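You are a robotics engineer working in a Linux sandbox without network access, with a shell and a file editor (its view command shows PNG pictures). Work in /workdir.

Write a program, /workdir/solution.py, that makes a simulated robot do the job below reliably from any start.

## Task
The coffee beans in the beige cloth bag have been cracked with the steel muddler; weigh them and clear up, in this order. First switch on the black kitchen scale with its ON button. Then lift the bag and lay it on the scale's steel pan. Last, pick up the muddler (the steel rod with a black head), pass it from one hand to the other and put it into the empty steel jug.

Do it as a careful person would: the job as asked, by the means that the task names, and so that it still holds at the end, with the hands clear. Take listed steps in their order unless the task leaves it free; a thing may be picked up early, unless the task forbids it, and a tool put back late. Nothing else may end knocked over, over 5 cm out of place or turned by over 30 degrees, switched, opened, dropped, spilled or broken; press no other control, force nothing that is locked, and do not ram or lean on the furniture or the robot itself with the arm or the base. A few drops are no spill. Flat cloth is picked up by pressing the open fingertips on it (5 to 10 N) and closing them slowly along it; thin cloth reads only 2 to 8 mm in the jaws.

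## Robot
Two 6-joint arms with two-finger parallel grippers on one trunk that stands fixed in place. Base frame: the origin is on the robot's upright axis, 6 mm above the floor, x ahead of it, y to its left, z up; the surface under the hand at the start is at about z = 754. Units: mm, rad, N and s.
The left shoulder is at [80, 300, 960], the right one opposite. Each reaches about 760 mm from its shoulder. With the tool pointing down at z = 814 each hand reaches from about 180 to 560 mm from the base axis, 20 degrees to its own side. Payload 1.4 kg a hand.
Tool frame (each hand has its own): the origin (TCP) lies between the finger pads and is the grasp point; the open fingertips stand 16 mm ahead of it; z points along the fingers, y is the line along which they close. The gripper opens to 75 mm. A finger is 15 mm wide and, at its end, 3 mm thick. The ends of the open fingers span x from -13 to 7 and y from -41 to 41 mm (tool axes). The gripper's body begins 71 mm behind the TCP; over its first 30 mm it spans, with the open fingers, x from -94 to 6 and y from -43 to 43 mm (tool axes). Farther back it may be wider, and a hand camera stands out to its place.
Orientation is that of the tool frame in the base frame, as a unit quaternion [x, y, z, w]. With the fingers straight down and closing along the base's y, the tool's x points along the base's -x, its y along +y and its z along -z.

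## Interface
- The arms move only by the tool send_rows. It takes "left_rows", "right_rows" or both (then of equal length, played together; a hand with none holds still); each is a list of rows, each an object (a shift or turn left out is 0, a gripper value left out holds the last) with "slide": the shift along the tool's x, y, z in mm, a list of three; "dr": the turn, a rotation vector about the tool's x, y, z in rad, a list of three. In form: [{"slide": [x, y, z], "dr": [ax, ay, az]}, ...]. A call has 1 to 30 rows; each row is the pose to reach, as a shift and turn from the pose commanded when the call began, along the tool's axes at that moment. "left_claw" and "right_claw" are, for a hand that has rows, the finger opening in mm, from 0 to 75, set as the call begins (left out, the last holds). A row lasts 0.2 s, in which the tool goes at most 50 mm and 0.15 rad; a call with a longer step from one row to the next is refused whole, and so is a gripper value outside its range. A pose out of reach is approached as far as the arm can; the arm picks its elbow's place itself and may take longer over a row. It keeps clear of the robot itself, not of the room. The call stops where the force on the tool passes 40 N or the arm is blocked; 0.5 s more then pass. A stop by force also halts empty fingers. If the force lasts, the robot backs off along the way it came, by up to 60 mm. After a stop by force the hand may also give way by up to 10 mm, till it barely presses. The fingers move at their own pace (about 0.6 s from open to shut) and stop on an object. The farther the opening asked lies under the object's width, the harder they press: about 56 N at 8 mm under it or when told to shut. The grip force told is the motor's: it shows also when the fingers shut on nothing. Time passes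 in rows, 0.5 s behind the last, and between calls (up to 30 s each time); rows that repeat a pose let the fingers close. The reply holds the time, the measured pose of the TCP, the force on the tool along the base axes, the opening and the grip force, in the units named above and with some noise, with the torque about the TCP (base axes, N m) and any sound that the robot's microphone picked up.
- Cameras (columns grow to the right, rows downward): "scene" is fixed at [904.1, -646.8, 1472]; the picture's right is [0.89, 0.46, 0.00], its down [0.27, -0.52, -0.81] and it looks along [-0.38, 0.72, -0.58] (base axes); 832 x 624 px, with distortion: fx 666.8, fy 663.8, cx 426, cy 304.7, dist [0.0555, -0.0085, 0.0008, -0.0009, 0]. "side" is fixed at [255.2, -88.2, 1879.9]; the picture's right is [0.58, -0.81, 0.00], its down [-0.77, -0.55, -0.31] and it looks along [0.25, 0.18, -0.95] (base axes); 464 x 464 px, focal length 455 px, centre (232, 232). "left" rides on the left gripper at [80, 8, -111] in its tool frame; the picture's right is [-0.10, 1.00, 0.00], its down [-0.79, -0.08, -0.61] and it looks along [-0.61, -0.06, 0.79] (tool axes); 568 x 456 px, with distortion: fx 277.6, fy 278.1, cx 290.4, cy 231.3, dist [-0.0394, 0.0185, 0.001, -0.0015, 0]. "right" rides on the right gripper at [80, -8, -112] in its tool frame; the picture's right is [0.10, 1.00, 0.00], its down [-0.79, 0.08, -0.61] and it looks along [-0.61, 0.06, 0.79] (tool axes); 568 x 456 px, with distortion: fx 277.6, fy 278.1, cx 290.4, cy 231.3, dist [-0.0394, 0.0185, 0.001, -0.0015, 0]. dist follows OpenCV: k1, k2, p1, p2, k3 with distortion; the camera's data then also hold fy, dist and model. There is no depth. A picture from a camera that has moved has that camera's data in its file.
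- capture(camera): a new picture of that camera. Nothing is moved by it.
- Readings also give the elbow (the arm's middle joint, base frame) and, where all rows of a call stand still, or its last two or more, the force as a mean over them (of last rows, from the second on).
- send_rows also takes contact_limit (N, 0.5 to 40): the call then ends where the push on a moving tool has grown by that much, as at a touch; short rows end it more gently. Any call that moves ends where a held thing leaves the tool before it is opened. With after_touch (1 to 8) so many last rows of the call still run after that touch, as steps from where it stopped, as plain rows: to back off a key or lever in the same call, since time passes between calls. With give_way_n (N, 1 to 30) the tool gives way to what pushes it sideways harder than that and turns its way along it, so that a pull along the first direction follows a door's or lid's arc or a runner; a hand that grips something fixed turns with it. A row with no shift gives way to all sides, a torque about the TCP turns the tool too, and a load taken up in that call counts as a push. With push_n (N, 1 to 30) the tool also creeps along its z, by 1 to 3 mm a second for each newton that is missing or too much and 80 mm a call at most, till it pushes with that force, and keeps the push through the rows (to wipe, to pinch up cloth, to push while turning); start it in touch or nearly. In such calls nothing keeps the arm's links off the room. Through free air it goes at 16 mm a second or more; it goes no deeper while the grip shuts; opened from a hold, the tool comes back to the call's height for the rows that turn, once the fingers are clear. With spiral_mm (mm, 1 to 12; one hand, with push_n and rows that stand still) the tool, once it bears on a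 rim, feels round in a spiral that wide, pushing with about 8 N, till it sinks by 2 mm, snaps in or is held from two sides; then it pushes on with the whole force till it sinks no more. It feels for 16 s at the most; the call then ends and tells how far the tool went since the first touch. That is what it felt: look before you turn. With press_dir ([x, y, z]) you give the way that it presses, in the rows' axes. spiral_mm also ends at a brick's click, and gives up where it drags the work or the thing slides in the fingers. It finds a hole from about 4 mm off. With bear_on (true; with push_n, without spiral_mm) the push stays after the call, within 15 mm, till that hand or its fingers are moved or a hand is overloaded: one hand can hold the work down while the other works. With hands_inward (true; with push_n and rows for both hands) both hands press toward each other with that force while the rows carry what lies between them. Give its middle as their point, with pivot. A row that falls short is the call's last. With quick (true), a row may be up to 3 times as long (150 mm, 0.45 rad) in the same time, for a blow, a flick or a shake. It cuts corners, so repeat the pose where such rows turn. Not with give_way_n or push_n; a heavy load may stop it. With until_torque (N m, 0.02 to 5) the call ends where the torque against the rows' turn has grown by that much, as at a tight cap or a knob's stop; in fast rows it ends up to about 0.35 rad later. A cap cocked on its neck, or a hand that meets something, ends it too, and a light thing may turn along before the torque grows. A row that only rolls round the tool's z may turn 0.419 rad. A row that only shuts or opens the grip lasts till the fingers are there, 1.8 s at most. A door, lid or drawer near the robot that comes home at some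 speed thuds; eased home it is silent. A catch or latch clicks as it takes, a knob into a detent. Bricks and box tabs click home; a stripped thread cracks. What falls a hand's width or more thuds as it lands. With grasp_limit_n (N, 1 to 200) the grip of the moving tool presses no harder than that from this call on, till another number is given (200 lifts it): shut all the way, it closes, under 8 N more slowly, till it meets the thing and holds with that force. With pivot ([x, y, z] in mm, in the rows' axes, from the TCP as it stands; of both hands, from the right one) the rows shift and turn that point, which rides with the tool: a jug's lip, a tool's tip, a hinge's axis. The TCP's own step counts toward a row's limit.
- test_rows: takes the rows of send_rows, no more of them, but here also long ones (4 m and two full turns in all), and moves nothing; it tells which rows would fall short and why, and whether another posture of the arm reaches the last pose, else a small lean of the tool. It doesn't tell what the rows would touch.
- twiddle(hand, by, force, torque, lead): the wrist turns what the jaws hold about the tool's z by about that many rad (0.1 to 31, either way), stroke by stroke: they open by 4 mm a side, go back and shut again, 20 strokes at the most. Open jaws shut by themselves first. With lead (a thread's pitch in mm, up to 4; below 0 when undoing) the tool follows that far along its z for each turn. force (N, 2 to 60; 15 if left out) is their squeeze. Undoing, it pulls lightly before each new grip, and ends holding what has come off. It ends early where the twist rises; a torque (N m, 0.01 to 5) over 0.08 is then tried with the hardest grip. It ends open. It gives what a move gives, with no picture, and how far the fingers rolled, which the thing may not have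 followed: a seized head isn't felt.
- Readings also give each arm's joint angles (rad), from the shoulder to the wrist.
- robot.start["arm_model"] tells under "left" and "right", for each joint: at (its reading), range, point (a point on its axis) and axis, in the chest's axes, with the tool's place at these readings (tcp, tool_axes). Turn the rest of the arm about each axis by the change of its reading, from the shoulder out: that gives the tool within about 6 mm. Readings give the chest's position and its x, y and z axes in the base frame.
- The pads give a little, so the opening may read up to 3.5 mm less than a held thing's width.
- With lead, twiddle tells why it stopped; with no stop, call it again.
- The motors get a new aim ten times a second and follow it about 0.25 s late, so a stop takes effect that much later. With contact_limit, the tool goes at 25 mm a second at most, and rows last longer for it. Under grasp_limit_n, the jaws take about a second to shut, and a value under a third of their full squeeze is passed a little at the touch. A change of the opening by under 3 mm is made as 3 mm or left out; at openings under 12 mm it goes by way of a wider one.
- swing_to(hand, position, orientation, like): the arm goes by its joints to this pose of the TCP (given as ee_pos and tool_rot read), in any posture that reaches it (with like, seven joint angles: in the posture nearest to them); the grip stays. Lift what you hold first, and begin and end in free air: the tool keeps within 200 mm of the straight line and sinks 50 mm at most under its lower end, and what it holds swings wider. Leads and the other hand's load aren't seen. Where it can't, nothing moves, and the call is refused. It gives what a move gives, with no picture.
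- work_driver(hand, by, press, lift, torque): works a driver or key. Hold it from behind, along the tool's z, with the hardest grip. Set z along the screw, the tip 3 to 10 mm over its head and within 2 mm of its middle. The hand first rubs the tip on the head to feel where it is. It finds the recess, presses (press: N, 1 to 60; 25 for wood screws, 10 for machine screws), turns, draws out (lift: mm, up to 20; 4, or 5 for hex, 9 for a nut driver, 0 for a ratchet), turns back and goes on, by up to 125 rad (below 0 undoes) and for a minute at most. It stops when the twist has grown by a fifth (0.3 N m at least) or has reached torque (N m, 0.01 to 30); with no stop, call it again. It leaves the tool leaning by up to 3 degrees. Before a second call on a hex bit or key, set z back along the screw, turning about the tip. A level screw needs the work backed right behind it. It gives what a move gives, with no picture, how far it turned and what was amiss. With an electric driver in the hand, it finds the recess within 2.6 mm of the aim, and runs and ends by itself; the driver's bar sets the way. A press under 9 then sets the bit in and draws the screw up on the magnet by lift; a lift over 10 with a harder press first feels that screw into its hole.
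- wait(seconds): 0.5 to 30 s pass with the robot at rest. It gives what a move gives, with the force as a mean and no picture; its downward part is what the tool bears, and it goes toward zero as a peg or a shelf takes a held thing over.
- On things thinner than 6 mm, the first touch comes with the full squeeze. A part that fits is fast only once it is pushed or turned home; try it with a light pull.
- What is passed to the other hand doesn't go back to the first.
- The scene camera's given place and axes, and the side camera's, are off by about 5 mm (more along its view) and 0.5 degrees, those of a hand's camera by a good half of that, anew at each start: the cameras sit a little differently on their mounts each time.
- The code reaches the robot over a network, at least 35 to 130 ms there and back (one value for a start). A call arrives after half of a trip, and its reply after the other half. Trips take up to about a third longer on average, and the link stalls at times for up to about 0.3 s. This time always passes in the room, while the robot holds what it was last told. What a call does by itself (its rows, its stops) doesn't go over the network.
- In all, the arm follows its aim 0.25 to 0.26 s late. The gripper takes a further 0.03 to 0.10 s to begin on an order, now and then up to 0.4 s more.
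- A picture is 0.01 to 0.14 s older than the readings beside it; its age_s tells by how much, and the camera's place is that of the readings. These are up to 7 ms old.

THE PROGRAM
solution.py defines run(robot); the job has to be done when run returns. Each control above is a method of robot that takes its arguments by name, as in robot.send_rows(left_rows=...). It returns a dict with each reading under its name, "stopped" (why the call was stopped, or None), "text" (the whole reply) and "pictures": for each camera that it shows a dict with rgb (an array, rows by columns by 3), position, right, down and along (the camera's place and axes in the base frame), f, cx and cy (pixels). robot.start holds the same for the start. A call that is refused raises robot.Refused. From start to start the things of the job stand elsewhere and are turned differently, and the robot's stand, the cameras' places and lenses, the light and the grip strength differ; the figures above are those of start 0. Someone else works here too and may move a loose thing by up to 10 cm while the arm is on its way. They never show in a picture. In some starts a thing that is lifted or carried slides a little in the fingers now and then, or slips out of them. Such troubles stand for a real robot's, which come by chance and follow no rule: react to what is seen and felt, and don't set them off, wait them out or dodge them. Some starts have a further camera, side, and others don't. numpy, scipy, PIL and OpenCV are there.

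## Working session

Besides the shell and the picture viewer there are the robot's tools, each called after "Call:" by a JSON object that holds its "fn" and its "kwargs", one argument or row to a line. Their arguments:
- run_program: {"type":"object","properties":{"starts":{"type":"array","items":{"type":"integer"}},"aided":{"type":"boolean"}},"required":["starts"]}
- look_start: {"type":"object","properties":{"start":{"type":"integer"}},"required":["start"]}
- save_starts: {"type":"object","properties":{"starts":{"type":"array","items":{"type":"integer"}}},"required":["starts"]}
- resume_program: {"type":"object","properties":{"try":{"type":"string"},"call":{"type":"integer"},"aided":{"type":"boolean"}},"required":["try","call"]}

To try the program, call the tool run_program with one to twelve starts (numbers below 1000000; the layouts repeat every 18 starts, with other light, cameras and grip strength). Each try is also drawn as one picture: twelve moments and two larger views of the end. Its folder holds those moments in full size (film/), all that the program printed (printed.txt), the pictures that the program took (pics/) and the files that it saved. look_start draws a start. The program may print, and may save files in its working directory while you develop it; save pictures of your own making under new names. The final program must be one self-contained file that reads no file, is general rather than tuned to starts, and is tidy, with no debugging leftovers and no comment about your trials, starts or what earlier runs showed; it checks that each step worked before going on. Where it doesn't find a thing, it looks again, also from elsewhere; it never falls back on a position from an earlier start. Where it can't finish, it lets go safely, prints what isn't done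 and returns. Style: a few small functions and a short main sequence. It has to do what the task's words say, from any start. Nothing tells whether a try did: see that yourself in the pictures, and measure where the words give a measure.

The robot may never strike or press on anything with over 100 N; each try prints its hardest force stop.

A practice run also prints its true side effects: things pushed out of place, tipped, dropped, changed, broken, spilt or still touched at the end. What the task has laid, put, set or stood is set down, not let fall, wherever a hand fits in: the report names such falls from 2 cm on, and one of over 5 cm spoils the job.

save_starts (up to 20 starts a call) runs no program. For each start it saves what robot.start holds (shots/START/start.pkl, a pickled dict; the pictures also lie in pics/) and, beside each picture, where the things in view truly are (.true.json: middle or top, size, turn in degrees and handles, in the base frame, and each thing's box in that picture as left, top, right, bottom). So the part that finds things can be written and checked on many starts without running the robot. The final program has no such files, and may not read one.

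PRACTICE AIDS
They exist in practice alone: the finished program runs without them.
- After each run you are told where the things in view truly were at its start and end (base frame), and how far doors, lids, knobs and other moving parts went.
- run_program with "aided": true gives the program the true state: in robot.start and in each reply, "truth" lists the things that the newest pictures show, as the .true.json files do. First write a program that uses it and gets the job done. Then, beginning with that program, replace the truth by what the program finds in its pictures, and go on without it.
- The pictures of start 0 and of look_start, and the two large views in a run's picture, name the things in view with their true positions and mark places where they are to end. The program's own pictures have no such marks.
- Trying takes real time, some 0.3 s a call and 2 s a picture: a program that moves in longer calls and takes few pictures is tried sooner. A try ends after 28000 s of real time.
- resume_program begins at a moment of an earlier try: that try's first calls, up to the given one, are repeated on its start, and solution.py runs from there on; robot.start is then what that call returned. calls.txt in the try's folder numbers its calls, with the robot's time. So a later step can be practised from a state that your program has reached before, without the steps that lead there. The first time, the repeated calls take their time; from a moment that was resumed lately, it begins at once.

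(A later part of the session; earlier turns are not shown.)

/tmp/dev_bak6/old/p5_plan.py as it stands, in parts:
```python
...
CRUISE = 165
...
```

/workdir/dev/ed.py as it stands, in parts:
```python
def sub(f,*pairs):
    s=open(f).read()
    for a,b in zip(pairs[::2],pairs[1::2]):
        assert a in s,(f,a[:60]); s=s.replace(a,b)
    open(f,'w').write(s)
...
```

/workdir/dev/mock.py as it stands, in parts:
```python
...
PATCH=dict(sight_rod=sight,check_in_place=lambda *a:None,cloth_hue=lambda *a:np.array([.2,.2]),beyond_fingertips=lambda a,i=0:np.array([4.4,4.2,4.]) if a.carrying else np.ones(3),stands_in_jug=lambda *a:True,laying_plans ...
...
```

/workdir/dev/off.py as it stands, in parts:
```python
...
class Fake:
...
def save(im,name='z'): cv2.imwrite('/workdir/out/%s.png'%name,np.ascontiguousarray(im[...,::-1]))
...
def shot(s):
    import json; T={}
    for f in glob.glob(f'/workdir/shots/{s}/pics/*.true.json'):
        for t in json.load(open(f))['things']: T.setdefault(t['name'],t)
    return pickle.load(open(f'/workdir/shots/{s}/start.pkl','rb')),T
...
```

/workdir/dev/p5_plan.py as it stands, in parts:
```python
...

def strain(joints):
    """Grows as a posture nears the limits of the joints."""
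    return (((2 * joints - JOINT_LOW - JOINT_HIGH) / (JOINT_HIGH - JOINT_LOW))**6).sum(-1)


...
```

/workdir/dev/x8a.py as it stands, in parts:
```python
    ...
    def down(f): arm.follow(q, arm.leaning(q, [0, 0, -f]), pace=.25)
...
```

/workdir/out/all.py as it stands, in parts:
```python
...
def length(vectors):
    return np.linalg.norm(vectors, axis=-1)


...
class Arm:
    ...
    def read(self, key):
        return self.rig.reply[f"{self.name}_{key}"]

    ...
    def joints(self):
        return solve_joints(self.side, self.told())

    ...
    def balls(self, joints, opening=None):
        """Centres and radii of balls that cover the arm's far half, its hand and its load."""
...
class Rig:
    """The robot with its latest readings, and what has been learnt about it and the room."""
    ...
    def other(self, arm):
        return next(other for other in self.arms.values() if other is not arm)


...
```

Call:
{"fn": "resume_program", "kwargs": {
  "try": "032_start228",
  "call": 93
}}

```text
start 228: the program ran to its end; ended at 174 s after 4 calls; force stops 0; side effects: bean bag is still touched; picture: runs/033_start228/film.png
truly, at the start (base frame, mm): power button middle [316.0, 120.0, 767.0], slid to -0.0 (shut 0.0, open 1.0); cloth bag middle [794.0, 312.0, 781.0]; scale pan top [422.0, 69.0, 774.0], turned -92.0 degrees; steel muddler middle [510.0, -174.0, 763.0], turned -92.0 degrees; steel milk jug middle [453.0, 311.0, 805.0], turned 29.0 degrees; kitchen scale middle [392.0, 70.0, 762.0], turned -92.0 degrees; grey plastic tub middle [605.0, -449.0, 811.0], turned -92.0 degrees; tare button middle [313.0, 24.0, 767.0], slid to -0.0 (shut 0.0, open 1.0); dish rack middle [644.0, -515.0, 823.0], turned -92.0 degrees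; long steel spoon middle [710.0, -439.0, 818.0], turned -92.0 degrees; blue-handled spoon middle [732.0, -402.0, 838.0], turned 88.0 degrees; drawstring middle [723.0, 383.0, 758.0]; steel drain tray middle [645.0, -529.0, 758.0], turned -92.0 degrees; green plastic spoon middle [761.0, -400.0, 827.0], turned 88.0 degrees; tall glass middle [260.0, -666.0, 825.0], turned -92.0 degrees; long steel spoon middle [688.0, -592.0, 760.0], turned -127.0 degrees
truly, at the end (base frame, mm): power button middle [316.0, 120.0, 767.0], slid to -0.0 (shut 0.0, open 1.0); cloth bag middle [414.0, 61.0, 886.0]; scale pan top [422.0, 69.0, 774.0], turned -92.0 degrees; steel muddler middle [510.0, -174.0, 763.0], turned -92.0 degrees; steel milk jug middle [453.0, 311.0, 805.0], turned 29.0 degrees; drawstring middle [352.0, 105.0, 852.0]; kitchen scale middle [392.0, 70.0, 762.0], turned -92.0 degrees; tare button middle [313.0, 24.0, 767.0], slid to -0.0 (shut 0.0, open 1.0); clear plastic cup middle [791.0, -13.0, 799.0], turned -72.0 degrees
truly, parts that move: power button slides from 0 (shut) to 1 (open) mm: -0 at the start, -0 to 1.2 on the way, -0 at the end; tare button slides from 0 (shut) to 1 (open) mm: -0 at the start, -0 to -0 on the way, -0 at the end; wire clasp turns from 0 (shut) to 100 (open) degrees: -0 at the start, -0 to -0 on the way, -0 at the end; swing stopper turns from 0 (shut) to 110 (open) degrees: 0 at the start, 0 to 0 on the way, 0 at the end; frother button slides from 0 (shut) to 1 (open) mm: -0 at the start, -0 to -0 on the way, -0 at the end
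clock: 173.7
left_ee_pos: [386.2, 39.9, 911.2]
left_tool_rot: [0.065, 0.882, -0.059, 0.464]
left_ft_force: [0.9, 0.9, 2.5]
left_torque: [0.1, 0.1, -0.02]
left_finger_gap: 6.5
left_grip_force: 41.7
left_joint angles: [0.827, 0.11, 0.0, 2.258, -0.099, 2.077, 0.442]
left_elbow: [92.9, 263.9, 1222.0]
left hand out of reach, approached as far as the arm can: row 4 (row 4: the arm would meet the other arm; short by 6.0 mm and 0.0 rad)
right_ee_pos: [276.7, -50.2, 980.0]
right_tool_rot: [-0.618, 0.734, 0.036, 0.279]
right_ft_force: [0.0, -0.6, 1.9]
right_torque: [-0.04, 0.03, 0.04]
right_finger_gap: 75.1
right_grip_force: 0.0
right_joint angles: [0.949, -0.141, 0.0, 2.028, 0.689, 1.635, -0.468]
right_elbow: [49.8, -314.1, 1220.9]
left joints allow a turn about the tool's z of: [0.0, -1.571]
chest position: [0.1, 0.0, 960.2]
chest axes: [[1.0, 0.0, 0.0], [0.0, 1.0, 0.0], [0.0, 0.0, 1.0]]
```

```bash
cd /workdir && cp out/final_v2.py solution.py; ls -d runs/033*; ls runs/033*/pics | tail -20
```

```text
runs/033_start228
117_scene.json
117_scene.png
118_side.json
118_side.png
119_left.json
119_left.png
120_right.json
120_right.png
```

```bash
cd /workdir/dev && cat off.py | head -70; cat mock.py; python3 - <<'E'
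from PIL import Image
a=Image.open('/workdir/runs/033_start228/pics/117_scene.png'); b=Image.open('/workdir/runs/033_start228/pics/118_side.png')
z=Image.new('RGB',(832+624,624)); z.paste(a,(0,0)); z.paste(b.resize((624,624)),(832,0)); z.save('/workdir/out/z.png')
E
```

```text
"""offline helpers: load the program parts, replay logs"""
import pickle,glob,time,sys,os
src=''.join(open(f).read() for f in sorted(glob.glob('/workdir/dev/p[0-9]_*.py')))
def note(*a): 
    if VERBOSE: print(*[np.round(x,2) if not isinstance(x,str) else x for x in a])
VERBOSE=True
exec(compile(src,'/workdir/out/all.py','exec')); open('/workdir/out/all.py','w').write(src)
np.set_printoptions(precision=2,suppress=True,linewidth=170)
class Fake:
    def __init__(s,start): s.start=start
def things(d): return {t['name']:t for t in d['truth']}
def true_scale(T):
    d=np.array(T['cloth bag']['centre'])-T['steel muddler']['centre']
    return np.r_[T['scale pan']['top'],np.arctan2(d[1],d[0])-np.arctan2(254+240,394-125)]
def save(im,name='z'): cv2.imwrite('/workdir/out/%s.png'%name,np.ascontiguousarray(im[...,::-1]))
def tile(ims,W):
    ims=list(ims)
    while len(ims)%W: ims.append(ims[0]*0)
    return np.vstack([np.hstack(ims[i:i+W]) for i in range(0,len(ims),W)])
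class PV(View):
    """view with a fixed frame"""
    def __init__(s,picture,frame): s.picture=picture; s.f=frame; s.image=np.log(picture['rgb'].astype(np.float32)+12); s.arm=None
    def frame(s,errors=None): return s.f
def plan(v,F,hx,hy,res,image=None):
    """ortho picture on the xy plane of frame F: up=+x, left=+y"""
    a,b=np.meshgrid(np.arange(hx,-hx-1e-6,-res),np.arange(hy,-hy-1e-6,-res),indexing='ij')
    uv=v.pixels(place(F,np.stack([a,b,0*a],-1))).astype(np.float32)
    return cv2.remap(v.picture['rgb'] if image is None else image,uv,None,cv2.INTER_CUBIC)
def rule(im,res,step,col=(0,255,0)):
    h,w=im.shape[:2]; o=im.copy()
    for k in range(-20,21):
        cv2.line(o,(0,int(h//2+k*step/res)),(w,int(h//2+k*step/res)),col if k else (255,0,0),1); cv2.line(o,(int(w//2+k*step/res),0),(int(w//2+k*step/res),h),col if k else (255,0,0),1)
    return cv2.addWeighted(im,.6,o,.4,0)
def true_poses(T):
    S=true_scale(T); z=S[2]-24; F=standing(*S); j=T['steel milk jug']; a=np.radians(j['yaw'])
    return {'scale':np.r_[S[:2],z,S[3]],'muddler':np.r_[np.array(T['steel muddler']['centre'][:2])-105*F[:2,0],z,S[3]],'jug':np.r_[np.array(j['centre'][:2])-19*np.array([np.cos(a),np.sin(a)]),z,a],'bag':np.r_[place(F,[[364,222,0]])[0][:2],z+31,S[3]]}
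def shot(s):
    import json; T={}
    for f in glob.glob(f'/workdir/shots/{s}/pics/*.true.json'):
        for t in json.load(open(f))['things']: T.setdefault(t['name'],t)
    return pickle.load(open(f'/workdir/shots/{s}/start.pkl','rb')),T
def perr(p,t): return np.hypot(*(p-t)[:2]),np.degrees((p[3]-t[3]+np.pi)%(2*np.pi)-np.pi)
def record(*a): pass
def records(pattern):
    for f in sorted(glob.glob('/workdir/runs/%s/log.pkl'%pattern)):
        c=f.replace('log.pkl','rec.pkl')
        if not os.path.exists(c): pickle.dump(pickle.load(open(f,'rb'))[1],open(c,'wb'))
        for r in pickle.load(open(c,'rb')): r['run']=f.split('/')[-2]; yield r
def rview(r):
    v=PV(r['picture'],r['frame']); m=np.unpackbits(r['mask'])[:v.image[...,0].size].reshape(v.image.shape[:2]); v.image[m>0]=np.nan; v.name=r['cam']; return v
def label(im,t,y=12): cv2.putText(im,t,(2,y),0,.42,(0,0,0),3); cv2.putText(im,t,(2,y),0,.42,(255,255,0),1); return im
"""kinematic dry run of the whole program: mock.py first last [verbose] [jitter mm]"""
import off
from off import *
from multiprocessing import Pool
import copy
cv2.setNumThreads(1)
class Mock:
    class Refused(Exception): pass
    def __init__(s,d): s.start=d; s.state={k:v for k,v in d.items() if k!='pictures'}; s.rows=0; s.gap=0
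    def send_rows(s,**k):
        s.state=dict(s.state)
        for n in SIDES:
            if n+'_rows' not in k: continue
            T=frame_of(s.state[n+'_ee_pos'],Rotation.from_quat(s.state[n+'_tool_rot']).as_matrix()); P=np.eye(4)
            for r in k[n+'_rows']:
                N=nudge(np.r_[r['slide'],r['dr']]); D=np.linalg.inv(P)@N; P=N; s.rows+=1
                assert length(where(D))<=50 and Rotation.from_matrix(D[:3,:3]).magnitude()<=.15,'step'
            T=T@N; s.state[n+'_ee_pos']=where(T); s.state[n+'_tool_rot']=Rotation.from_matrix(T[:3,:3]).as_quat()
            if n+'_claw' in k: s.state[n+'_finger_gap']=max(k[n+'_claw'],s.gap)
        return dict(s.state,stopped=None,text='')
class V:
    def __init__(s,n): s.name=n
def one(s):
    d,T=shot(s%36); P=true_poses(T); m=Mock(d); out=[]; rng=np.random.default_rng(s); costs=[]
    if JIT: 
        n=rng.choice(list(P)); a=rng.uniform(0,7); P[n][:2]+=JIT*np.array([np.cos(a),np.sin(a)]); out.append(n+' %d'%np.degrees(a))
    def note(*a):
        if a[0]=='plan': costs.append(a[1])
        if VERB or a[0] in('travel','back off short','ways'): out.append(' '.join(str(np.round(x,1)) if not isinstance(x,str) else x for x in a))
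    def locate(rig,name,arm=None):
        if name=='scale': rig.errors[SLOTS['scale']]=P['scale']+[0,0,24,0]
        if name=='muddler' and len(rig.presses)<4: m.gap=22
        pose=rig.found.get(name,P[name]); arms=[arm] if arm else rig.arms.values()
        v=off.look_at(min(arms,key=lambda a:off.reach(a,pose)),off.outline(rig.sketches[name],pose)); rig.found[name]=pose.copy(); rig.explored=np.vstack([rig.explored,off.posts(name,pose)]); return v
    off.note=note; off.record=lambda *a:None; off.locate=locate; off.fit_scale=lambda *a:True; off.Rig.look=lambda r,n:V(n); off.display_lit=lambda rig,v:len(rig.presses)<4
    off.print=lambda *a:out.append('!! '+' '.join(map(str,a)))
    for k,v in PATCH.items(): setattr(off,k,v)
    t=time.time(); off.run(m)
    return '%2d %ds rows %d costs %s '%(s,time.time()-t,m.rows,np.round(costs[12:],1))+('\n' if VERB else '; ').join(out)
def sight(arm,view):
    o=arm.rig.arms[view.name]; v=where(o.tool()@o.mount)-place(arm.tool()@arm.held,[[90,0,0]])[0]; off.print('view d%d face%d el%d'%(length(v),np.degrees(np.arcsin(abs(unit(v)@arm.tool()[:3,1]))),np.degrees(np.arcsin(unit(v)[2])))); return 0
_lp=off.laying_plans
def lp(arm,scale):
    j,c=_lp(arm,scale); i=c.argmin(); off.print('spin',(i//15*5+180)%360-180,'tilt',i%15*3,'ahead',i//1080*8); VERB and off.print(np.round(where(scale)),round(np.degrees(np.arctan2(scale[1,0],scale[0,0]))),{(k*5+180)%360-180:float(round(x,1)) for k,x in enumerate(c.reshape(3,-1,15).min((0,2))) if x<99}); return j,c
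_ws=off.watch_scale
def ws(arm):
    _ws(arm); v=where(arm.tool()@arm.mount)-arm.rig.found['scale'][:3]; off.print('ws d%d el%d gap%d'%(length(v),np.degrees(np.arcsin(unit(v)[2])),off.gaps(arm,arm.command)))
PATCH=dict(sight_rod=sight,check_in_place=lambda *a:None,cloth_hue=lambda *a:np.array([.2,.2]),beyond_fingertips=lambda a,i=0:np.array([4.4,4.2,4.]) if a.carrying else np.ones(3),stands_in_jug=lambda *a:True,laying_plans=lp,watch_scale=ws)
VERB=len(sys.argv)>3 and sys.argv[3]=='1'; JIT=float(sys.argv[4]) if len(sys.argv)>4 else 0
with Pool(2) as p:
    for l in p.imap(one,range(int(sys.argv[1]),int(sys.argv[2]))): print(l,flush=True)
```

View /workdir/out/z.png

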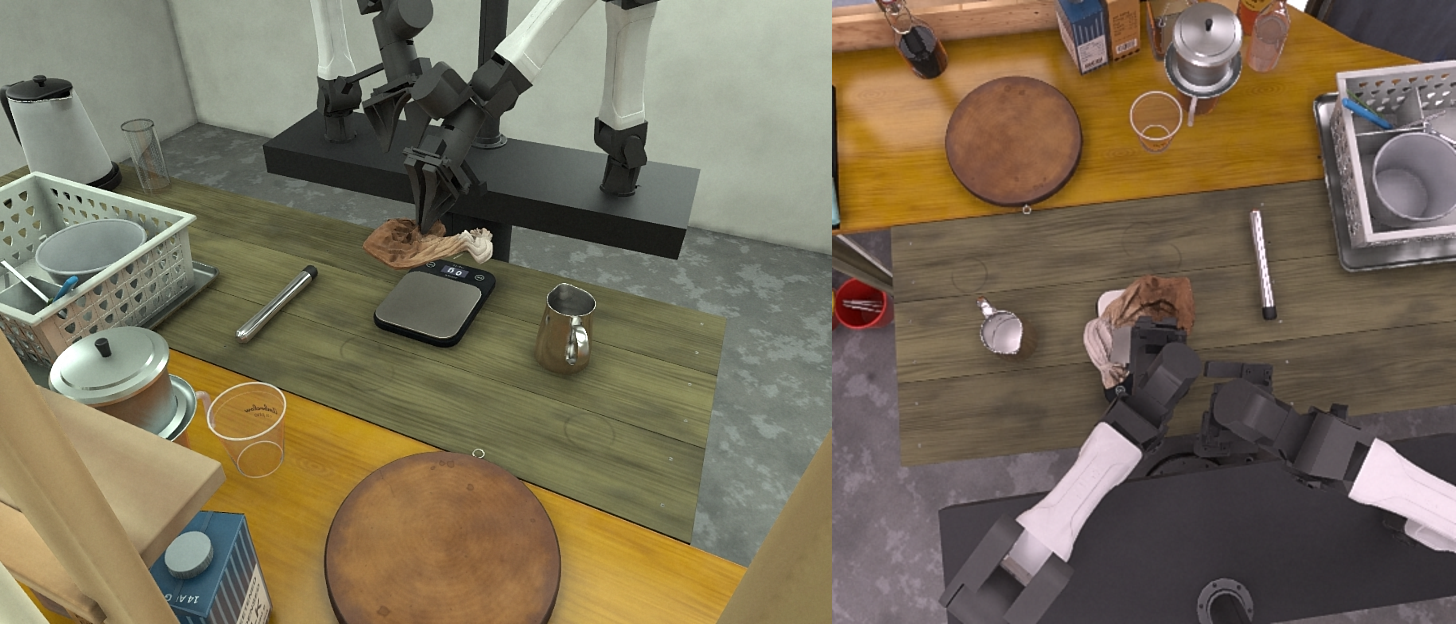

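```bash
cd /workdir/dev && cat > m1.py <<'E'
from off import *
d,T=shot(12); d=dict(d)
rig=Rig(Fake(d))
rig.reply=dict(d,left_ee_pos=[386.2, 39.9, 911.2],left_tool_rot=[0.065, 0.882, -0.059, 0.464],left_finger_gap=6.5,right_ee_pos=[276.7, -50.2, 980.0],right_tool_rot=[-0.618, 0.734, 0.036, 0.279])
L,R=rig.arms.values()
a,ra=L.balls(L.joints()); b,rb=R.balls(R.joints())
D=length(a[:,None]-b)-ra[:,None]-rb
for k in np.argsort(D.ravel())[:5]: print(np.unravel_index(k,D.shape),D.ravel()[k])
E
python3 m1.py; grep -n "watch_scale" -A8 p7_steps.py | head -60; grep -n "def viewpoints" -A28 p5_plan.py; grep -n "def look_at" -A8 p6_look.py
```

```text
(np.int64(13), np.int64(10)) 34.34254913082408
(np.int64(13), np.int64(11)) 38.35387047117659
(np.int64(13), np.int64(6)) 41.30996786740525
(np.int64(11), np.int64(7)) 43.05201938881909
(np.int64(13), np.int64(7)) 48.77245549693161
122:def watch_scale(arm):
123-    """Have this hand's camera look at the scale from the side, so that the hanging bag does not hide it."""
124-    scale = arm.rig.found["scale"]
125-    side = unit([150, 500 * arm.side, scale[Z]] - scale[:3])
126-    look_at(arm, outline(SKETCHES["scale"], scale), 380, unit(side + [0, 0, 1]))
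127-
128-
129-def lay_bag(arm):
130-    """Lay the bag on the pan, and knead it off a fingertip where it has caught on one."""
--
132:    watch_scale(arm.rig.other(arm))
133-    stages = approach(arm, "scale", laying_plans)
134-    held = beyond_fingertips(arm)
135-    come_down(arm, "scale", stages, 4)
136-    arm.release()
137-    for again in range(3):
138-        if again:
139-            arm.follow(stages[-1], arm.leaning(stages[-1], 8), pace=0.25)
140-        arm.grip(40)
134:def viewpoints(arm, points, distance=280, side=(0, 0, 1)):
135-    """Postures from which the hand's camera has some points in view, clear of its fingers and load, with costs."""
136-    aside, dip, roll, far, off_centre = grid(
137-        np.linspace(-0.9, 0.9, 5), np.linspace(0.4, 2, 9), np.linspace(-1.5, 1.5, 7),
138-        [0.7, 0.85, 1, 1.2, 1.4, 1.7, 2.1, 2.7], [-0.4, 0, 0.4])
139-    sight = where(arm.mount) + (distance * far)[:, None] * unit(where(shift(-0.25, off_centre, 0.97)))
140-    target = points.mean(0)
141-    tools = shift(*target) @ pointing(bearing(arm, target) + aside, dip, roll) @ shift(*-sight.T)
142-    eyes = tools @ arm.mount
143-    right, down, depth = place(np.linalg.inv(eyes), points).T
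144-    outside = np.maximum(np.abs(down / depth + 0.46) - 0.3, np.abs(right / depth) - 0.9).clip(0).max(0)
145-    facing = unit(where(eyes) - target) @ side
146-    cost = (0.3 * aside**2 + 0.1 * roll**2 + 3 * (1 / facing.clip(0.01) - 1) + 2 * np.abs(far - 1)
147-            + 12 * outside + 12 * behind_bar(where(eyes), points) + (reach(arm, where(tools).T) - 500).clip(0) / 40
148-            + np.where(off_centre, 0.3, 10 * bool(arm.carrying)))
149-    joints, cost = weigh_plans(arm, [tools], cost, room=40)
150-    if arm.stale:
151-        cost += (3 - 2 * length(joints - np.array(arm.stale)[:, None]).min(0)).clip(0)
152-    return joints, np.where(headroom(arm, joints[0]) > 160, cost, np.inf)
42:def look_at(arm, points, *how):
43-    park(arm.rig.other(arm))
44-    travel(arm, cheapest(*viewpoints(arm, points, *how))[0])
45-    return arm.rig.look(arm.name)
46-
47-
48-def measure(rig, view, name, hint):
49-    """The score and the exact pose of a thing that a close picture shows near a hint."""
50-    sketch = rig.sketches[name]
```

```bash
cd /workdir; cat dev/sh.py; for r in 231 242 243; do echo $r; awk '{printf "%s:%s ", $1, substr($4,1,2)}' runs/032_start$r/calls.txt | cut -c400-1300; echo; done
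```

```text
"""sh.py run first last [W] -> pictures that the program took"""
import sys,glob,cv2,numpy as np
run=sorted(glob.glob('/workdir/runs/%s*'%sys.argv[1]))[-1]
fs=sorted(glob.glob(run+'/pics/*.png')); fs=fs[int(sys.argv[2]):(int(sys.argv[3]) or None)]; W=int(sys.argv[4]) if len(sys.argv)>4 else 4
w=min(568,1600//W); ims=[]
for f in fs:
    im=cv2.resize(cv2.imread(f),(w,w*4//5),interpolation=cv2.INTER_AREA); cv2.putText(im,f.split('/')[-1][:-4],(5,18),0,.55,(0,0,255),2); ims.append(im)
while len(ims)%W: ims.append(ims[0]*0)
cv2.imwrite('/workdir/out/z.png',np.vstack([np.hstack(ims[i:i+W]) for i in range(0,len(ims),W)]))
231
69:ca 70:se 71:se 72:se 73:se 74:se 75:se 76:se 77:se 78:se 79:se 80:se 81:se 82:se 83:se 84:se 85:ca 86:ca 87:ca 88:ca 89:se 90:se 91:se 92:se 93:se 94:se 95:ca 96:ca 97:ca 98:ca 99:ca 100:ca 101:se 102:se 103:se 104:se 105:ca 106:se 107:ca 108:se 109:ca 110:se 111:se 112:ca 113:ca 114:ca 115:ca 116:se 117:se 118:se 119:se 120:ca 121:ca 122:ca 123:ca 124:se 125:se 126:se 127:se 128:se 129:ca 130:ca 131:ca 132:ca 133:ca 134:ca 135:se 136:se 137:se 138:ca 139:ca 140:ca 141:ca 142:se 143:se 144:se 145:se 146:ca 147:se 148:se 149:se 150:ca 151:se 152:ca 153:se 154:se 155:ca 156:ca 157:ca 158:ca 159:se 160:se 161:se 162:se 163:ca 164:ca 165:ca 166:ca 167:se 168:se 169:se 170:se 171:se 172:ca 173:ca 174:ca 175:ca 176:ca 177:ca 178:se 179:se 180:se 181:se 182:se 183:se 184:ca 185:ca 186:ca 187:ca 188:se 189:se 190:se 191:se 192:ca 193:se 194:se 195:se 196:ca 197:se 198:ca 199:se 200:se 201:ca 2

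242
69:se 70:ca 71:ca 72:ca 73:ca 74:se 75:se 76:se 77:se 78:se 79:se 80:se 81:se 82:se 83:se 84:se 85:se 86:se 87:se 88:se 89:ca 90:ca 91:ca 92:ca 93:se 94:se 95:se 96:se 97:se 98:ca 99:ca 100:ca 101:ca 102:ca 103:ca 104:se 105:se 106:se 107:se 108:se 109:se 110:se 111:ca 112:ca 113:ca 114:ca 115:se 116:se 117:se 118:se 119:ca 120:se 121:se 122:se 123:ca 124:se 125:ca 126:se 127:se 128:ca 129:ca 130:ca 131:se 132:se 133:ca 134:se 135:se 136:ca 137:ca 138:ca 139:ca 140:se 141:se 142:se 143:se 144:se 145:se 146:ca 147:ca 148:ca 149:ca 150:se 151:se 152:se 153:ca 154:se 155:se 156:ca 157:ca 158:ca 159:ca 160:ca 161:ca 162:se 163:se 164:se 165:ca 166:ca 167:ca 168:ca 169:se 170:se 171:se 172:se 173:ca 174:se 175:se 176:se 177:ca 178:se 179:ca 180:se 181:ca 182:se 183:ca 184:se 185:se 186:ca 187:se 188:se 189:ca 190:ca 191:ca 192:ca 193:se 194:se 195:se 196:se 197:se 198:se 199:se 200:se 201:se 2

243
69:ca 70:ca 71:ca 72:se 73:se 74:se 75:ca 76:se 77:ca 78:se 79:se 80:ca 81:ca 82:ca 83:ca 84:se 85:se 86:se 87:se 88:se 89:se 90:se 91:se 92:se 93:se 94:ca 95:ca 96:ca 97:ca 98:se 99:se 100:se 101:se 102:se 103:se 104:ca 105:ca 106:ca 107:ca 108:ca 109:ca 110:se 111:se 112:se 113:se 114:se 115:ca 116:ca 117:ca 118:ca 119:se 120:se 121:se 122:se 123:ca 124:se 125:se 126:se 127:ca 128:se 129:ca 130:se 131:se 132:ca 133:ca 134:ca 135:ca 136:se 137:se 138:ca 139:se 140:se 141:ca 142:ca 143:ca 144:ca 145:se 146:se 147:se 148:se 149:se 150:ca 151:se 152:se 153:ca 154:se 155:se 156:ca 157:ca 158:ca 159:ca 160:se 161:se 162:se 163:se 164:se 165:ca 166:ca 167:ca 168:ca 169:se 170:se 171:se 172:se 173:se 174:ca 175:ca 176:ca 177:ca 178:ca 179:ca 180:se 181:se 182:se 183:se 184:ca 185:ca 186:ca 187:ca 188:se 189:se 190:se 191:se 192:ca 193:se 194:se 195:se 196:ca 197:se 198:ca 199:se 200:se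 201:se 2
```

View /workdir/runs/032_start231/film.png

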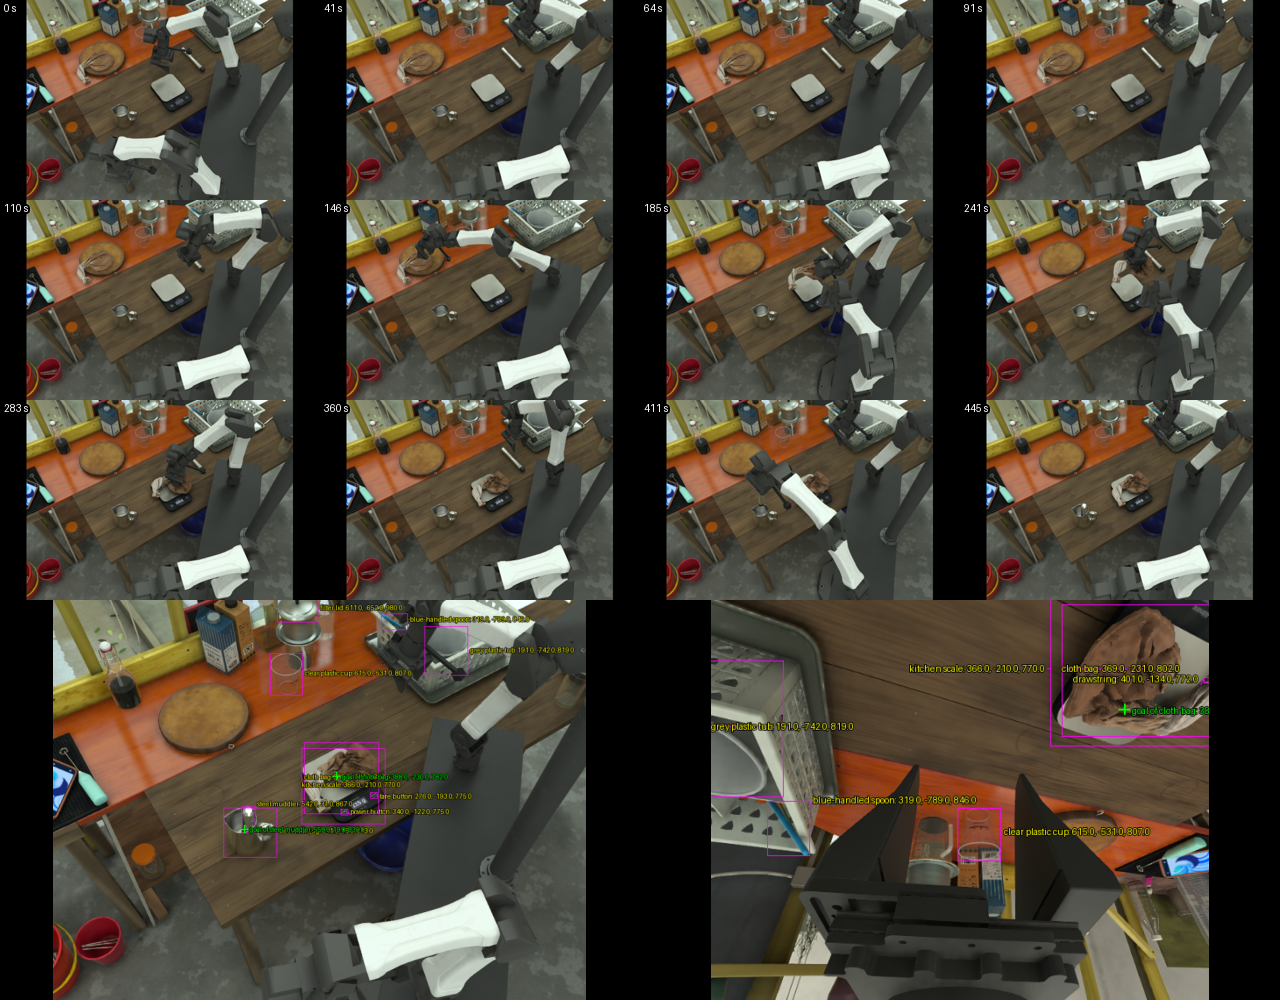

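```bash
cd /workdir/dev && cat > m2.py <<'E'
"""m2.py W run:call,call ... -> the program's pictures by call number"""
import sys,glob,cv2,numpy as np
W=int(sys.argv[1]); w=min(568,1600//W); ims=[]
for a in sys.argv[2:]:
    r,cs=a.split(':'); run=sorted(glob.glob('/workdir/runs/*%s'%r))[-1]
    L=[l.split() for l in open(run+'/calls.txt')]; caps=[int(l[0]) for l in L if l[-1]=='capture']
    fs=[f for f in sorted(glob.glob(run+'/pics/*.png')) if not f.split('/')[-1].startswith('000')]
    assert len(fs)==len(caps),(len(fs),len(caps))
    for c in cs.split(','):
        f=fs[caps.index(int(c))]
        im=cv2.resize(cv2.imread(f),(w,w*4//5),interpolation=cv2.INTER_AREA); cv2.putText(im,r[-3:]+' c'+c+' '+f.split('/')[-1][4:-4],(5,18),0,.55,(0,0,255),2); ims.append(im)
while len(ims)%W: ims.append(ims[0]*0)
cv2.imwrite('/workdir/out/z.png',np.vstack([np.hstack(ims[i:i+W]) for i in range(0,len(ims),W)]))
E
python3 m2.py 4 231:95,105,107,109,146,150,152,192 242:98,123,125,133 243:104,127,129,196
```

```text
(no output)
```

View /workdir/out/z.png

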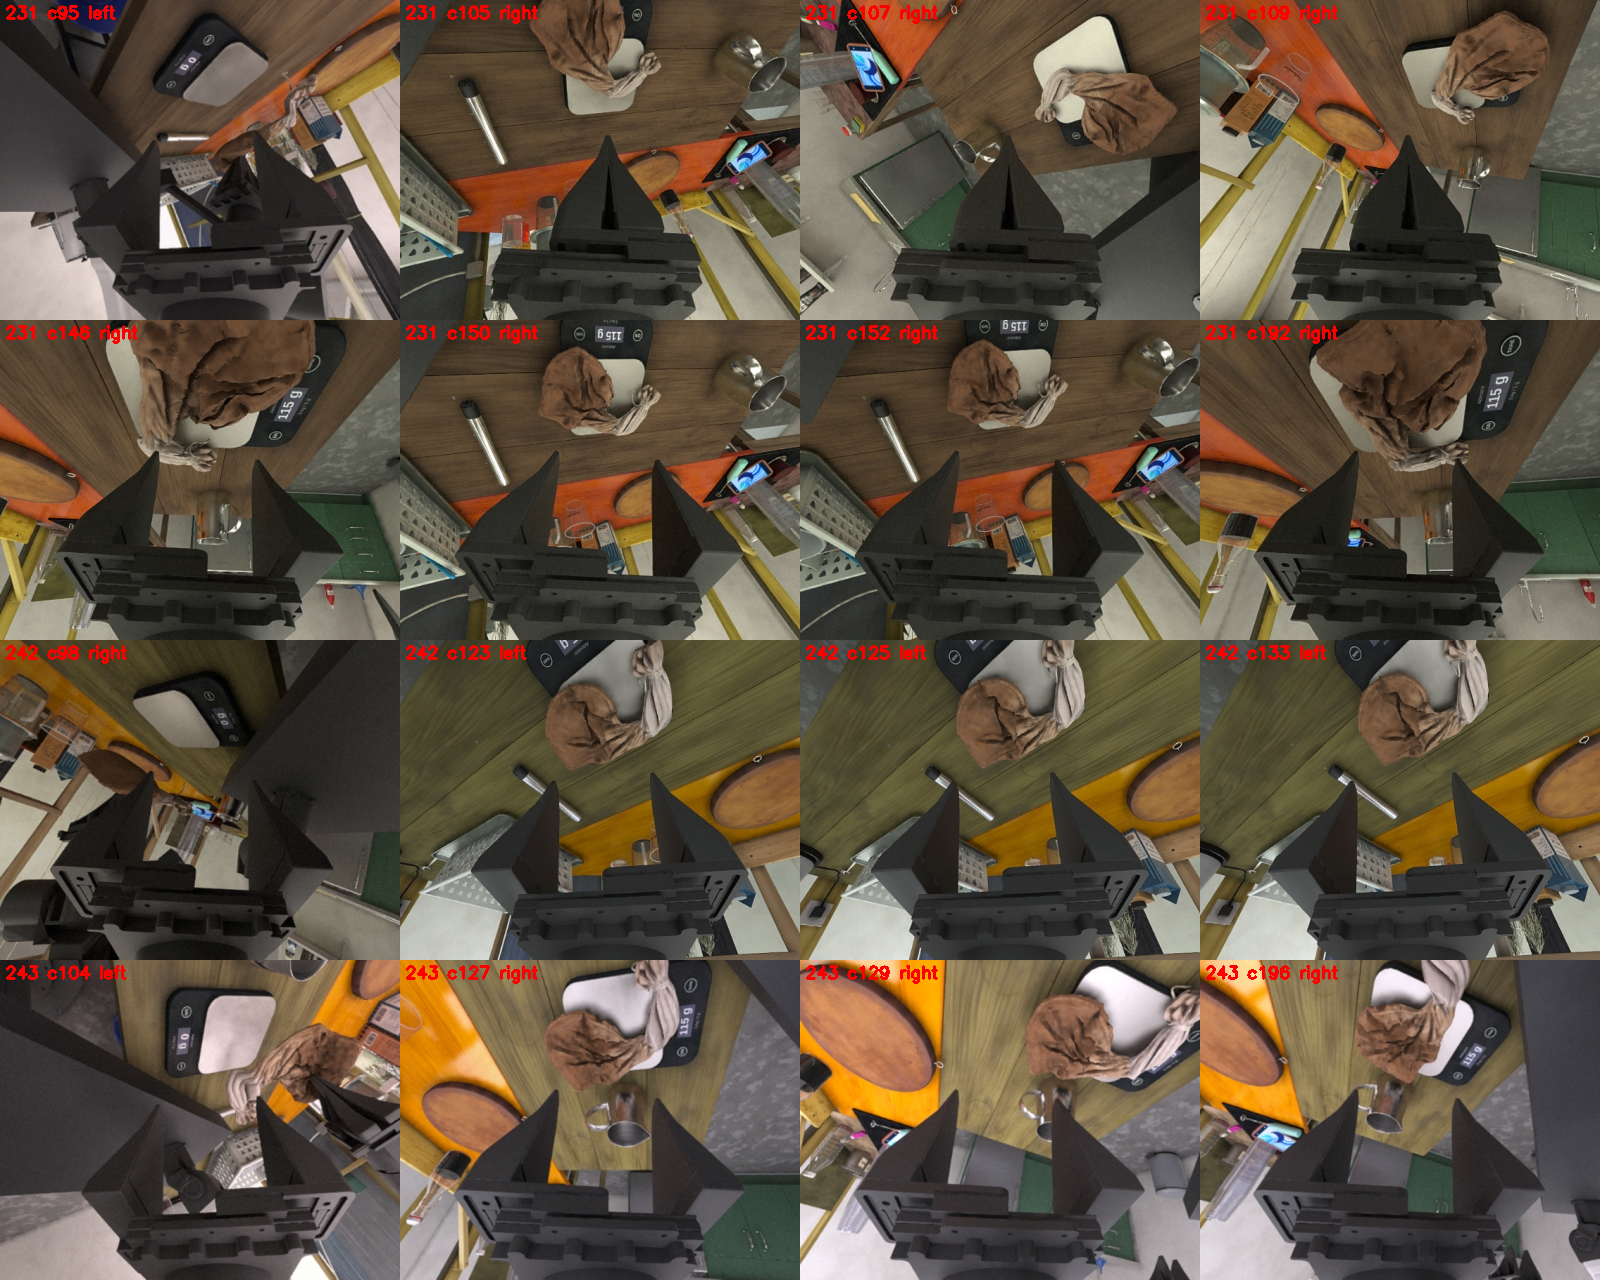

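```bash
cd /workdir/dev && cat ed.py && python3 - <<'E'
import sys; sys.path.insert(0,'/workdir/dev')
from ed import *
sub('p5_plan.py','''def strain(joints):''','''def elbow_room(arm, joints):
    """Room (mm) that postures leave to the other arm, where it is and on its way down."""
    other, (centres, radii), room = arm.rig.other(arm), arm.balls(joints), np.inf
    for centre, radius in zip(*other.balls(other.command)):
        offsets = centres - centre
        offsets[..., Z] -= offsets[..., Z].clip(-CRUISE, 0)
        room = np.fmin(room, length(offsets) - radius - radii)
    return room.min(-1)


def strain(joints):''')
sub('p5_plan.py','''    if arm.stale:
        cost +=''','''    if arm.rig.other(arm).carrying:
        cost += (80 - elbow_room(arm, joints[0])).clip(0) / 5
    if arm.stale:
        cost +=''')
E
cat > mock3.py <<'E'
s=open('mock.py').read()
s=s.replace("        return dict(s.state,stopped=None,text='')","""        if getattr(s,'rig',None):
            import inspect
            st=[f.function for f in inspect.stack(0)]; k=next((f for f in st if f in('hand_over','lay_bag','put_away','pick_muddler','switch_on','get_bearings','weigh_bag')),'x')
            s.rig.reply=dict(s.state); (a,ra),(b,rb)=[x.balls(x.joints()) for x in s.rig.arms.values()]
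            keep=lambda n:np.r_[0:16,n-4:n]
            s.G[k]=min(s.G.get(k,999),int((length(a[:,None]-b)-ra[:,None]-rb)[keep(len(a))][:,keep(len(b))].min()))
        return dict(s.state,stopped=None,text='')""")
s=s.replace("        if name=='scale': rig.errors","        m.rig=rig; m.G=getattr(m,'G',{})\n        if name=='scale': rig.errors")
s=s.replace("'%2d %ds rows %d costs %s '%(s,time.time()-t,m.rows,np.round(costs[12:],1))","'%2d %s '%(s,{k:v for k,v in m.G.items() if v<100})").replace("laying_plans=lp,","").replace("if len(sys.argv)>4 else 0","if len(sys.argv)>4 else 0\nif os.environ.get('OLD'): PATCH['elbow_room']=lambda a,j:np.full(len(j),999.)")
exec(s)
E
export OMP_NUM_THREADS=1; echo old; OLD=1 python3 mock3.py 0 18; echo new; python3 mock3.py 0 18
```

```text
def sub(f,*pairs):
    s=open(f).read()
    for a,b in zip(pairs[::2],pairs[1::2]):
        assert a in s,(f,a[:60]); s=s.replace(a,b)
    open(f,'w').write(s)
def fun(f,name,text):
    """replace a top-level function"""
    import re
    s=open(f).read(); m=re.search(r'^def %s\(.*?(?=\n\n\n|\n?\Z)'%name,s,re.S|re.M); assert m,name
    open(f,'w').write(s[:m.start()]+text.strip('\n')+s[m.end():] if text else s[:m.start()]+s[m.end()+3:])
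old
 0 {'lay_bag': 37, 'hand_over': 56, 'put_away': 77} !! ws d423 el42 gap37; ways 0.1 2.0 2.2; !! view d290 face26 el20; !! view d294 face68 el6; !! Done.
 1 {'hand_over': 49, 'put_away': 82} !! ws d426 el37 gap46; ways 0.0 2.0 2.1; !! view d290 face26 el23; !! view d288 face79 el11; !! Done.
 2 {'get_bearings': 97, 'hand_over': 11, 'put_away': 63} !! ws d413 el33 gap55; ways 1.6 inf 2.1; !! view d263 face49 el34; !! view d279 face63 el29; !! Done.
 3 {'lay_bag': 35, 'hand_over': 49, 'put_away': 79} !! ws d422 el42 gap35; ways 0.0 2.0 2.1; !! view d290 face26 el30; !! view d298 face73 el11; !! Done.
 4 {'lay_bag': 64, 'hand_over': 49, 'put_away': 74} !! ws d420 el42 gap52; ways 0.0 2.0 2.1; !! view d290 face26 el30; !! view d277 face72 el18; !! Done.
 5 {'lay_bag': 54, 'hand_over': 49, 'put_away': 96} !! ws d420 el42 gap36; ways 0.0 2.0 2.1; !! view d290 face26 el30; !! view d298 face74 el17; !! Done.
 6 {'hand_over': 13, 'put_away': 91} !! ws d427 el32 gap77; ways 0.8 inf 2.6; !! view d278 face38 el41; !! view d299 face75 el11; !! Done.
 7 {'lay_bag': 45, 'hand_over': 49, 'put_away': 67} !! ws d421 el42 gap45; ways 0.0 2.0 2.1; !! view d289 face26 el30; !! view d283 face67 el18; !! Done.
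 8 {'lay_bag': 87, 'hand_over': 83, 'put_away': 61} !! ws d429 el31 gap65; ways 3.1 2.5 inf; ways 0.5 2.2 3.8; !! view d290 face26 el38; !! view d510 face28 el11; !! Done.
 9 {'hand_over': 11} !! ws d423 el45 gap77; ways 1.2 inf 2.1; !! view d264 face49 el34; !! view d283 face68 el18; !! Done.
10 {'lay_bag': 44, 'hand_over': 49, 'put_away': 67} !! ws d417 el43 gap44; ways 0.0 2.0 2.1; !! view d290 face26 el30; !! view d286 face68 el17; !! Done.
11 {'lay_bag': 39, 'hand_over': 11, 'put_away': 78} !! ws d412 el33 gap39; ways 1.5 3.5 2.1; !! view d278 face38 el44; !! view d290 face69 el17; !! Done.
12 {'lay_bag': 64, 'hand_over': 49, 'put_away': 77} !! ws d417 el43 gap64; ways 0.0 2.0 2.1; !! view d290 face26 el30; !! view d301 face73 el6; !! Done.
13 {'lay_bag': 34, 'hand_over': 56} !! ws d423 el42 gap34; ways 0.1 2.1 2.3; !! view d278 face38 el18; !! view d431 face67 el-2; !! Done.
14 {'lay_bag': 36, 'hand_over': 56, 'put_away': 74} !! ws d423 el42 gap36; ways 0.1 2.0 2.2; !! view d290 face26 el20; !! view d287 face80 el6; !! Done.
15 {'lay_bag': 33, 'hand_over': 33, 'put_away': 76} !! ws d426 el32 gap41; ways 0.1 3.1 2.0; !! view d278 face38 el18; !! view d283 face69 el11; !! Done.
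16 {'lay_bag': 37, 'hand_over': 26, 'put_away': 88} !! ws d426 el42 gap37; ways 0.6 4.8 2.0; !! view d246 face62 el25; !! view d279 face71 el11; !! Done.
17 {'lay_bag': 53, 'hand_over': 63} !! ws d418 el41 gap53; ways 0.1 2.1 2.4; !! view d278 face38 el31; !! view d336 face66 el21; !! Done.
new
 0 {'lay_bag': 88, 'hand_over': 56, 'put_away': 77} !! ws d420 el32 gap88; ways 0.1 2.0 2.2; !! view d290 face26 el20; !! view d294 face68 el6; !! Done.
 1 {'hand_over': 49, 'put_away': 82} !! ws d426 el37 gap46; ways 0.0 2.0 2.1; !! view d290 face26 el23; !! view d288 face79 el11; !! Done.
 2 {'get_bearings': 97, 'hand_over': 11, 'put_away': 88} !! ws d413 el33 gap55; ways 1.6 inf 2.1; !! view d263 face49 el34; !! view d293 face74 el17; !! Done.
 3 {'lay_bag': 86, 'hand_over': 49, 'put_away': 79} !! ws d419 el32 gap38; ways 0.0 2.0 2.1; !! view d290 face26 el30; !! view d298 face73 el11; !! Done.
 4 {'hand_over': 49, 'put_away': 74} !! ws d416 el32 gap47; ways 0.0 2.0 2.1; !! view d290 face26 el30; !! view d277 face72 el18; !! Done.
 5 {'hand_over': 49, 'put_away': 96} !! ws d411 el32 gap71; ways 0.0 2.0 2.1; !! view d290 face26 el30; !! view d298 face74 el17; !! Done.
 6 {'hand_over': 13, 'put_away': 91} !! ws d427 el32 gap77; ways 0.8 inf 2.6; !! view d278 face38 el41; !! view d299 face75 el11; !! Done.
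 7 {'lay_bag': 90, 'hand_over': 49, 'put_away': 92} !! ws d418 el32 gap61; ways 0.0 2.0 2.1; !! view d289 face26 el30; !! view d298 face75 el6; !! Done.
 8 {'lay_bag': 87, 'hand_over': 83, 'put_away': 61} !! ws d429 el31 gap65; ways 3.1 2.5 inf; ways 0.5 2.2 3.8; !! view d290 face26 el38; !! view d510 face28 el11; !! Done.
 9 {'hand_over': 11} !! ws d423 el45 gap77; ways 1.2 inf 2.1; !! view d264 face49 el34; !! view d283 face68 el18; !! Done.
10 {'lay_bag': 88, 'hand_over': 49, 'put_away': 88} !! ws d418 el32 gap60; ways 0.0 2.0 2.1; !! view d290 face26 el30; !! view d302 face72 el6; !! Done.
11 {'lay_bag': 89, 'hand_over': 11, 'put_away': 81} !! ws d492 el31 gap89; ways 1.5 3.5 2.1; !! view d278 face38 el44; !! view d289 face68 el17; !! Done.
12 {'hand_over': 49, 'put_away': 77} !! ws d419 el32 gap50; ways 0.0 2.0 2.1; !! view d290 face26 el30; !! view d301 face73 el6; !! Done.
13 {'lay_bag': 82, 'hand_over': 56} !! ws d425 el32 gap70; ways 0.1 2.1 2.3; !! view d278 face38 el18; !! view d431 face67 el-2; !! Done.
14 {'lay_bag': 83, 'hand_over': 56} !! ws d425 el32 gap61; ways 0.1 2.0 2.2; !! view d290 face26 el20; !! view d342 face72 el14; !! Done.
15 {'lay_bag': 92, 'hand_over': 33, 'put_away': 77} !! ws d498 el31 gap92; ways 0.1 3.1 2.0; !! view d278 face38 el18; !! view d274 face62 el18; !! Done.
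16 {'lay_bag': 81, 'hand_over': 26, 'put_away': 88} !! ws d428 el31 gap68; ways 0.6 4.8 2.0; !! view d246 face62 el25; !! view d279 face71 el11; !! Done.
17 {'lay_bag': 84, 'hand_over': 63} !! ws d423 el32 gap91; ways 0.1 2.1 2.4; !! view d278 face38 el31; !! view d336 face66 el21; !! Done.
```

```bash
cd /workdir; grep -H -i "slipped\|no longer\|missed\|turned in" runs/0[2-3]*/printed.txt | cut -c1-150; ls -d runs/0[2-3]* | wc -l; cat dev/x10.py; cat dev/devtail.py dev/mk.sh
```

```text
runs/022_start60/printed.txt:put_away: the other hand missed the muddler
runs/028_start135/printed.txt:put_away: the muddler has turned in the fingers
runs/028_start141/printed.txt:put_away: the muddler has turned in the fingers
runs/032_start231/printed.txt:weigh_bag: the bag slipped out of the right hand
115


_approach, _done, _picking, _hand_over = approach, set(), picking_plans, hand_over
def approach(arm, name, plans):
    rig = arm.rig; key = (name, bool(arm.carrying))
    if key not in _done:
        _done.add(key); rng = np.random.default_rng(int(abs(rig.errors[3]) * 1e6) + len(_done)); old = rig.found[name].copy()
        for _ in range(30):
            a, d = rng.uniform(0, 6.28), rng.uniform(35, 100)
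            rig.found[name] = old + [d * np.cos(a), d * np.sin(a), 0, 0]
            if plans(arm, standing(*rig.found[name]))[1].min() < 3: break
        else: rig.found[name] = old
        note('OFFSET', name, old - rig.found[name])
    return _approach(arm, name, plans)
def picking_plans(arm, muddler):
    j, c = _picking(arm, muddler)
    if 'drawn' not in _done and ('muddler', False) in _done and length(where(muddler) - arm.rig.found['muddler'][:3]) < 1:
        _done.add('drawn'); c = c + 10
    return j, c
def hand_over(giver):
    _hand_over(giver)
    if int(abs(giver.rig.errors[3]) * 1e6) % 2:
        set_down(giver.rig.taker); raise Trouble('test')


# ---- development only
import pickle as _pickle, traceback as _tb
_notes = open('notes.txt', 'w'); _records = []; _spy = []
def note(*a):
    print(len(_spy[0].log) - 1, *[np.round(np.array(x, float), 2).tolist() if isinstance(x, (np.ndarray, float, np.floating)) else x for x in a], file=_notes, flush=True)
def record(tag, name, view, score, pose):
    rig = view.rig
    _records.append(dict(tag=tag, name=name, cam=view.name, picture=view.picture, frame=view.frame(), mask=np.packbits(np.isnan(view.image[..., 0])), score=score, pose=np.array(pose), table=rig.table,
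                         truth={k: dict(v) for k, v in _spy[0].truth.items()}, call=len(_spy[0].log) - 1, found={k: v.copy() for k, v in rig.found.items()},
                         tools={n: a.tool() for n, a in rig.arms.items()}, held={n: a.held for n, a in rig.arms.items()}, errors=rig.errors.copy()))
    if score: note(tag, name, view.name, float(score), np.array(pose))
class Spy:
    def __init__(s, robot): s.r = robot; s.start = robot.start; s.Refused = robot.Refused; s.log = [('start', {}, robot.start)]; s.truth = {}; s.see(robot.start)
    def see(s, d):
        for t in d.get('truth', []) or []: s.truth[t['name']] = dict(t, call=len(s.log) - 1)
    def __getattr__(s, n):
        def f(**k):
            d = getattr(s.r, n)(**k); s.log.append((n, k, d)); s.see(d); return d
        return f
_run = run
def run(robot):
    spy = Spy(robot); _spy[:] = [spy]
    try: _run(spy)
    except Exception: print(_tb.format_exc()[-500:])
    finally: _pickle.dump((spy.log, _records), open('log.pkl', 'wb'))
#!/bin/bash
# usage: mk.sh [exp.py]  -> solution.py (development build: parts + experiment + logging)
cd /workdir/dev
cat p[0-9]_*.py "$@" devtail.py > ../solution.py
python3 -m py_compile ../solution.py
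```

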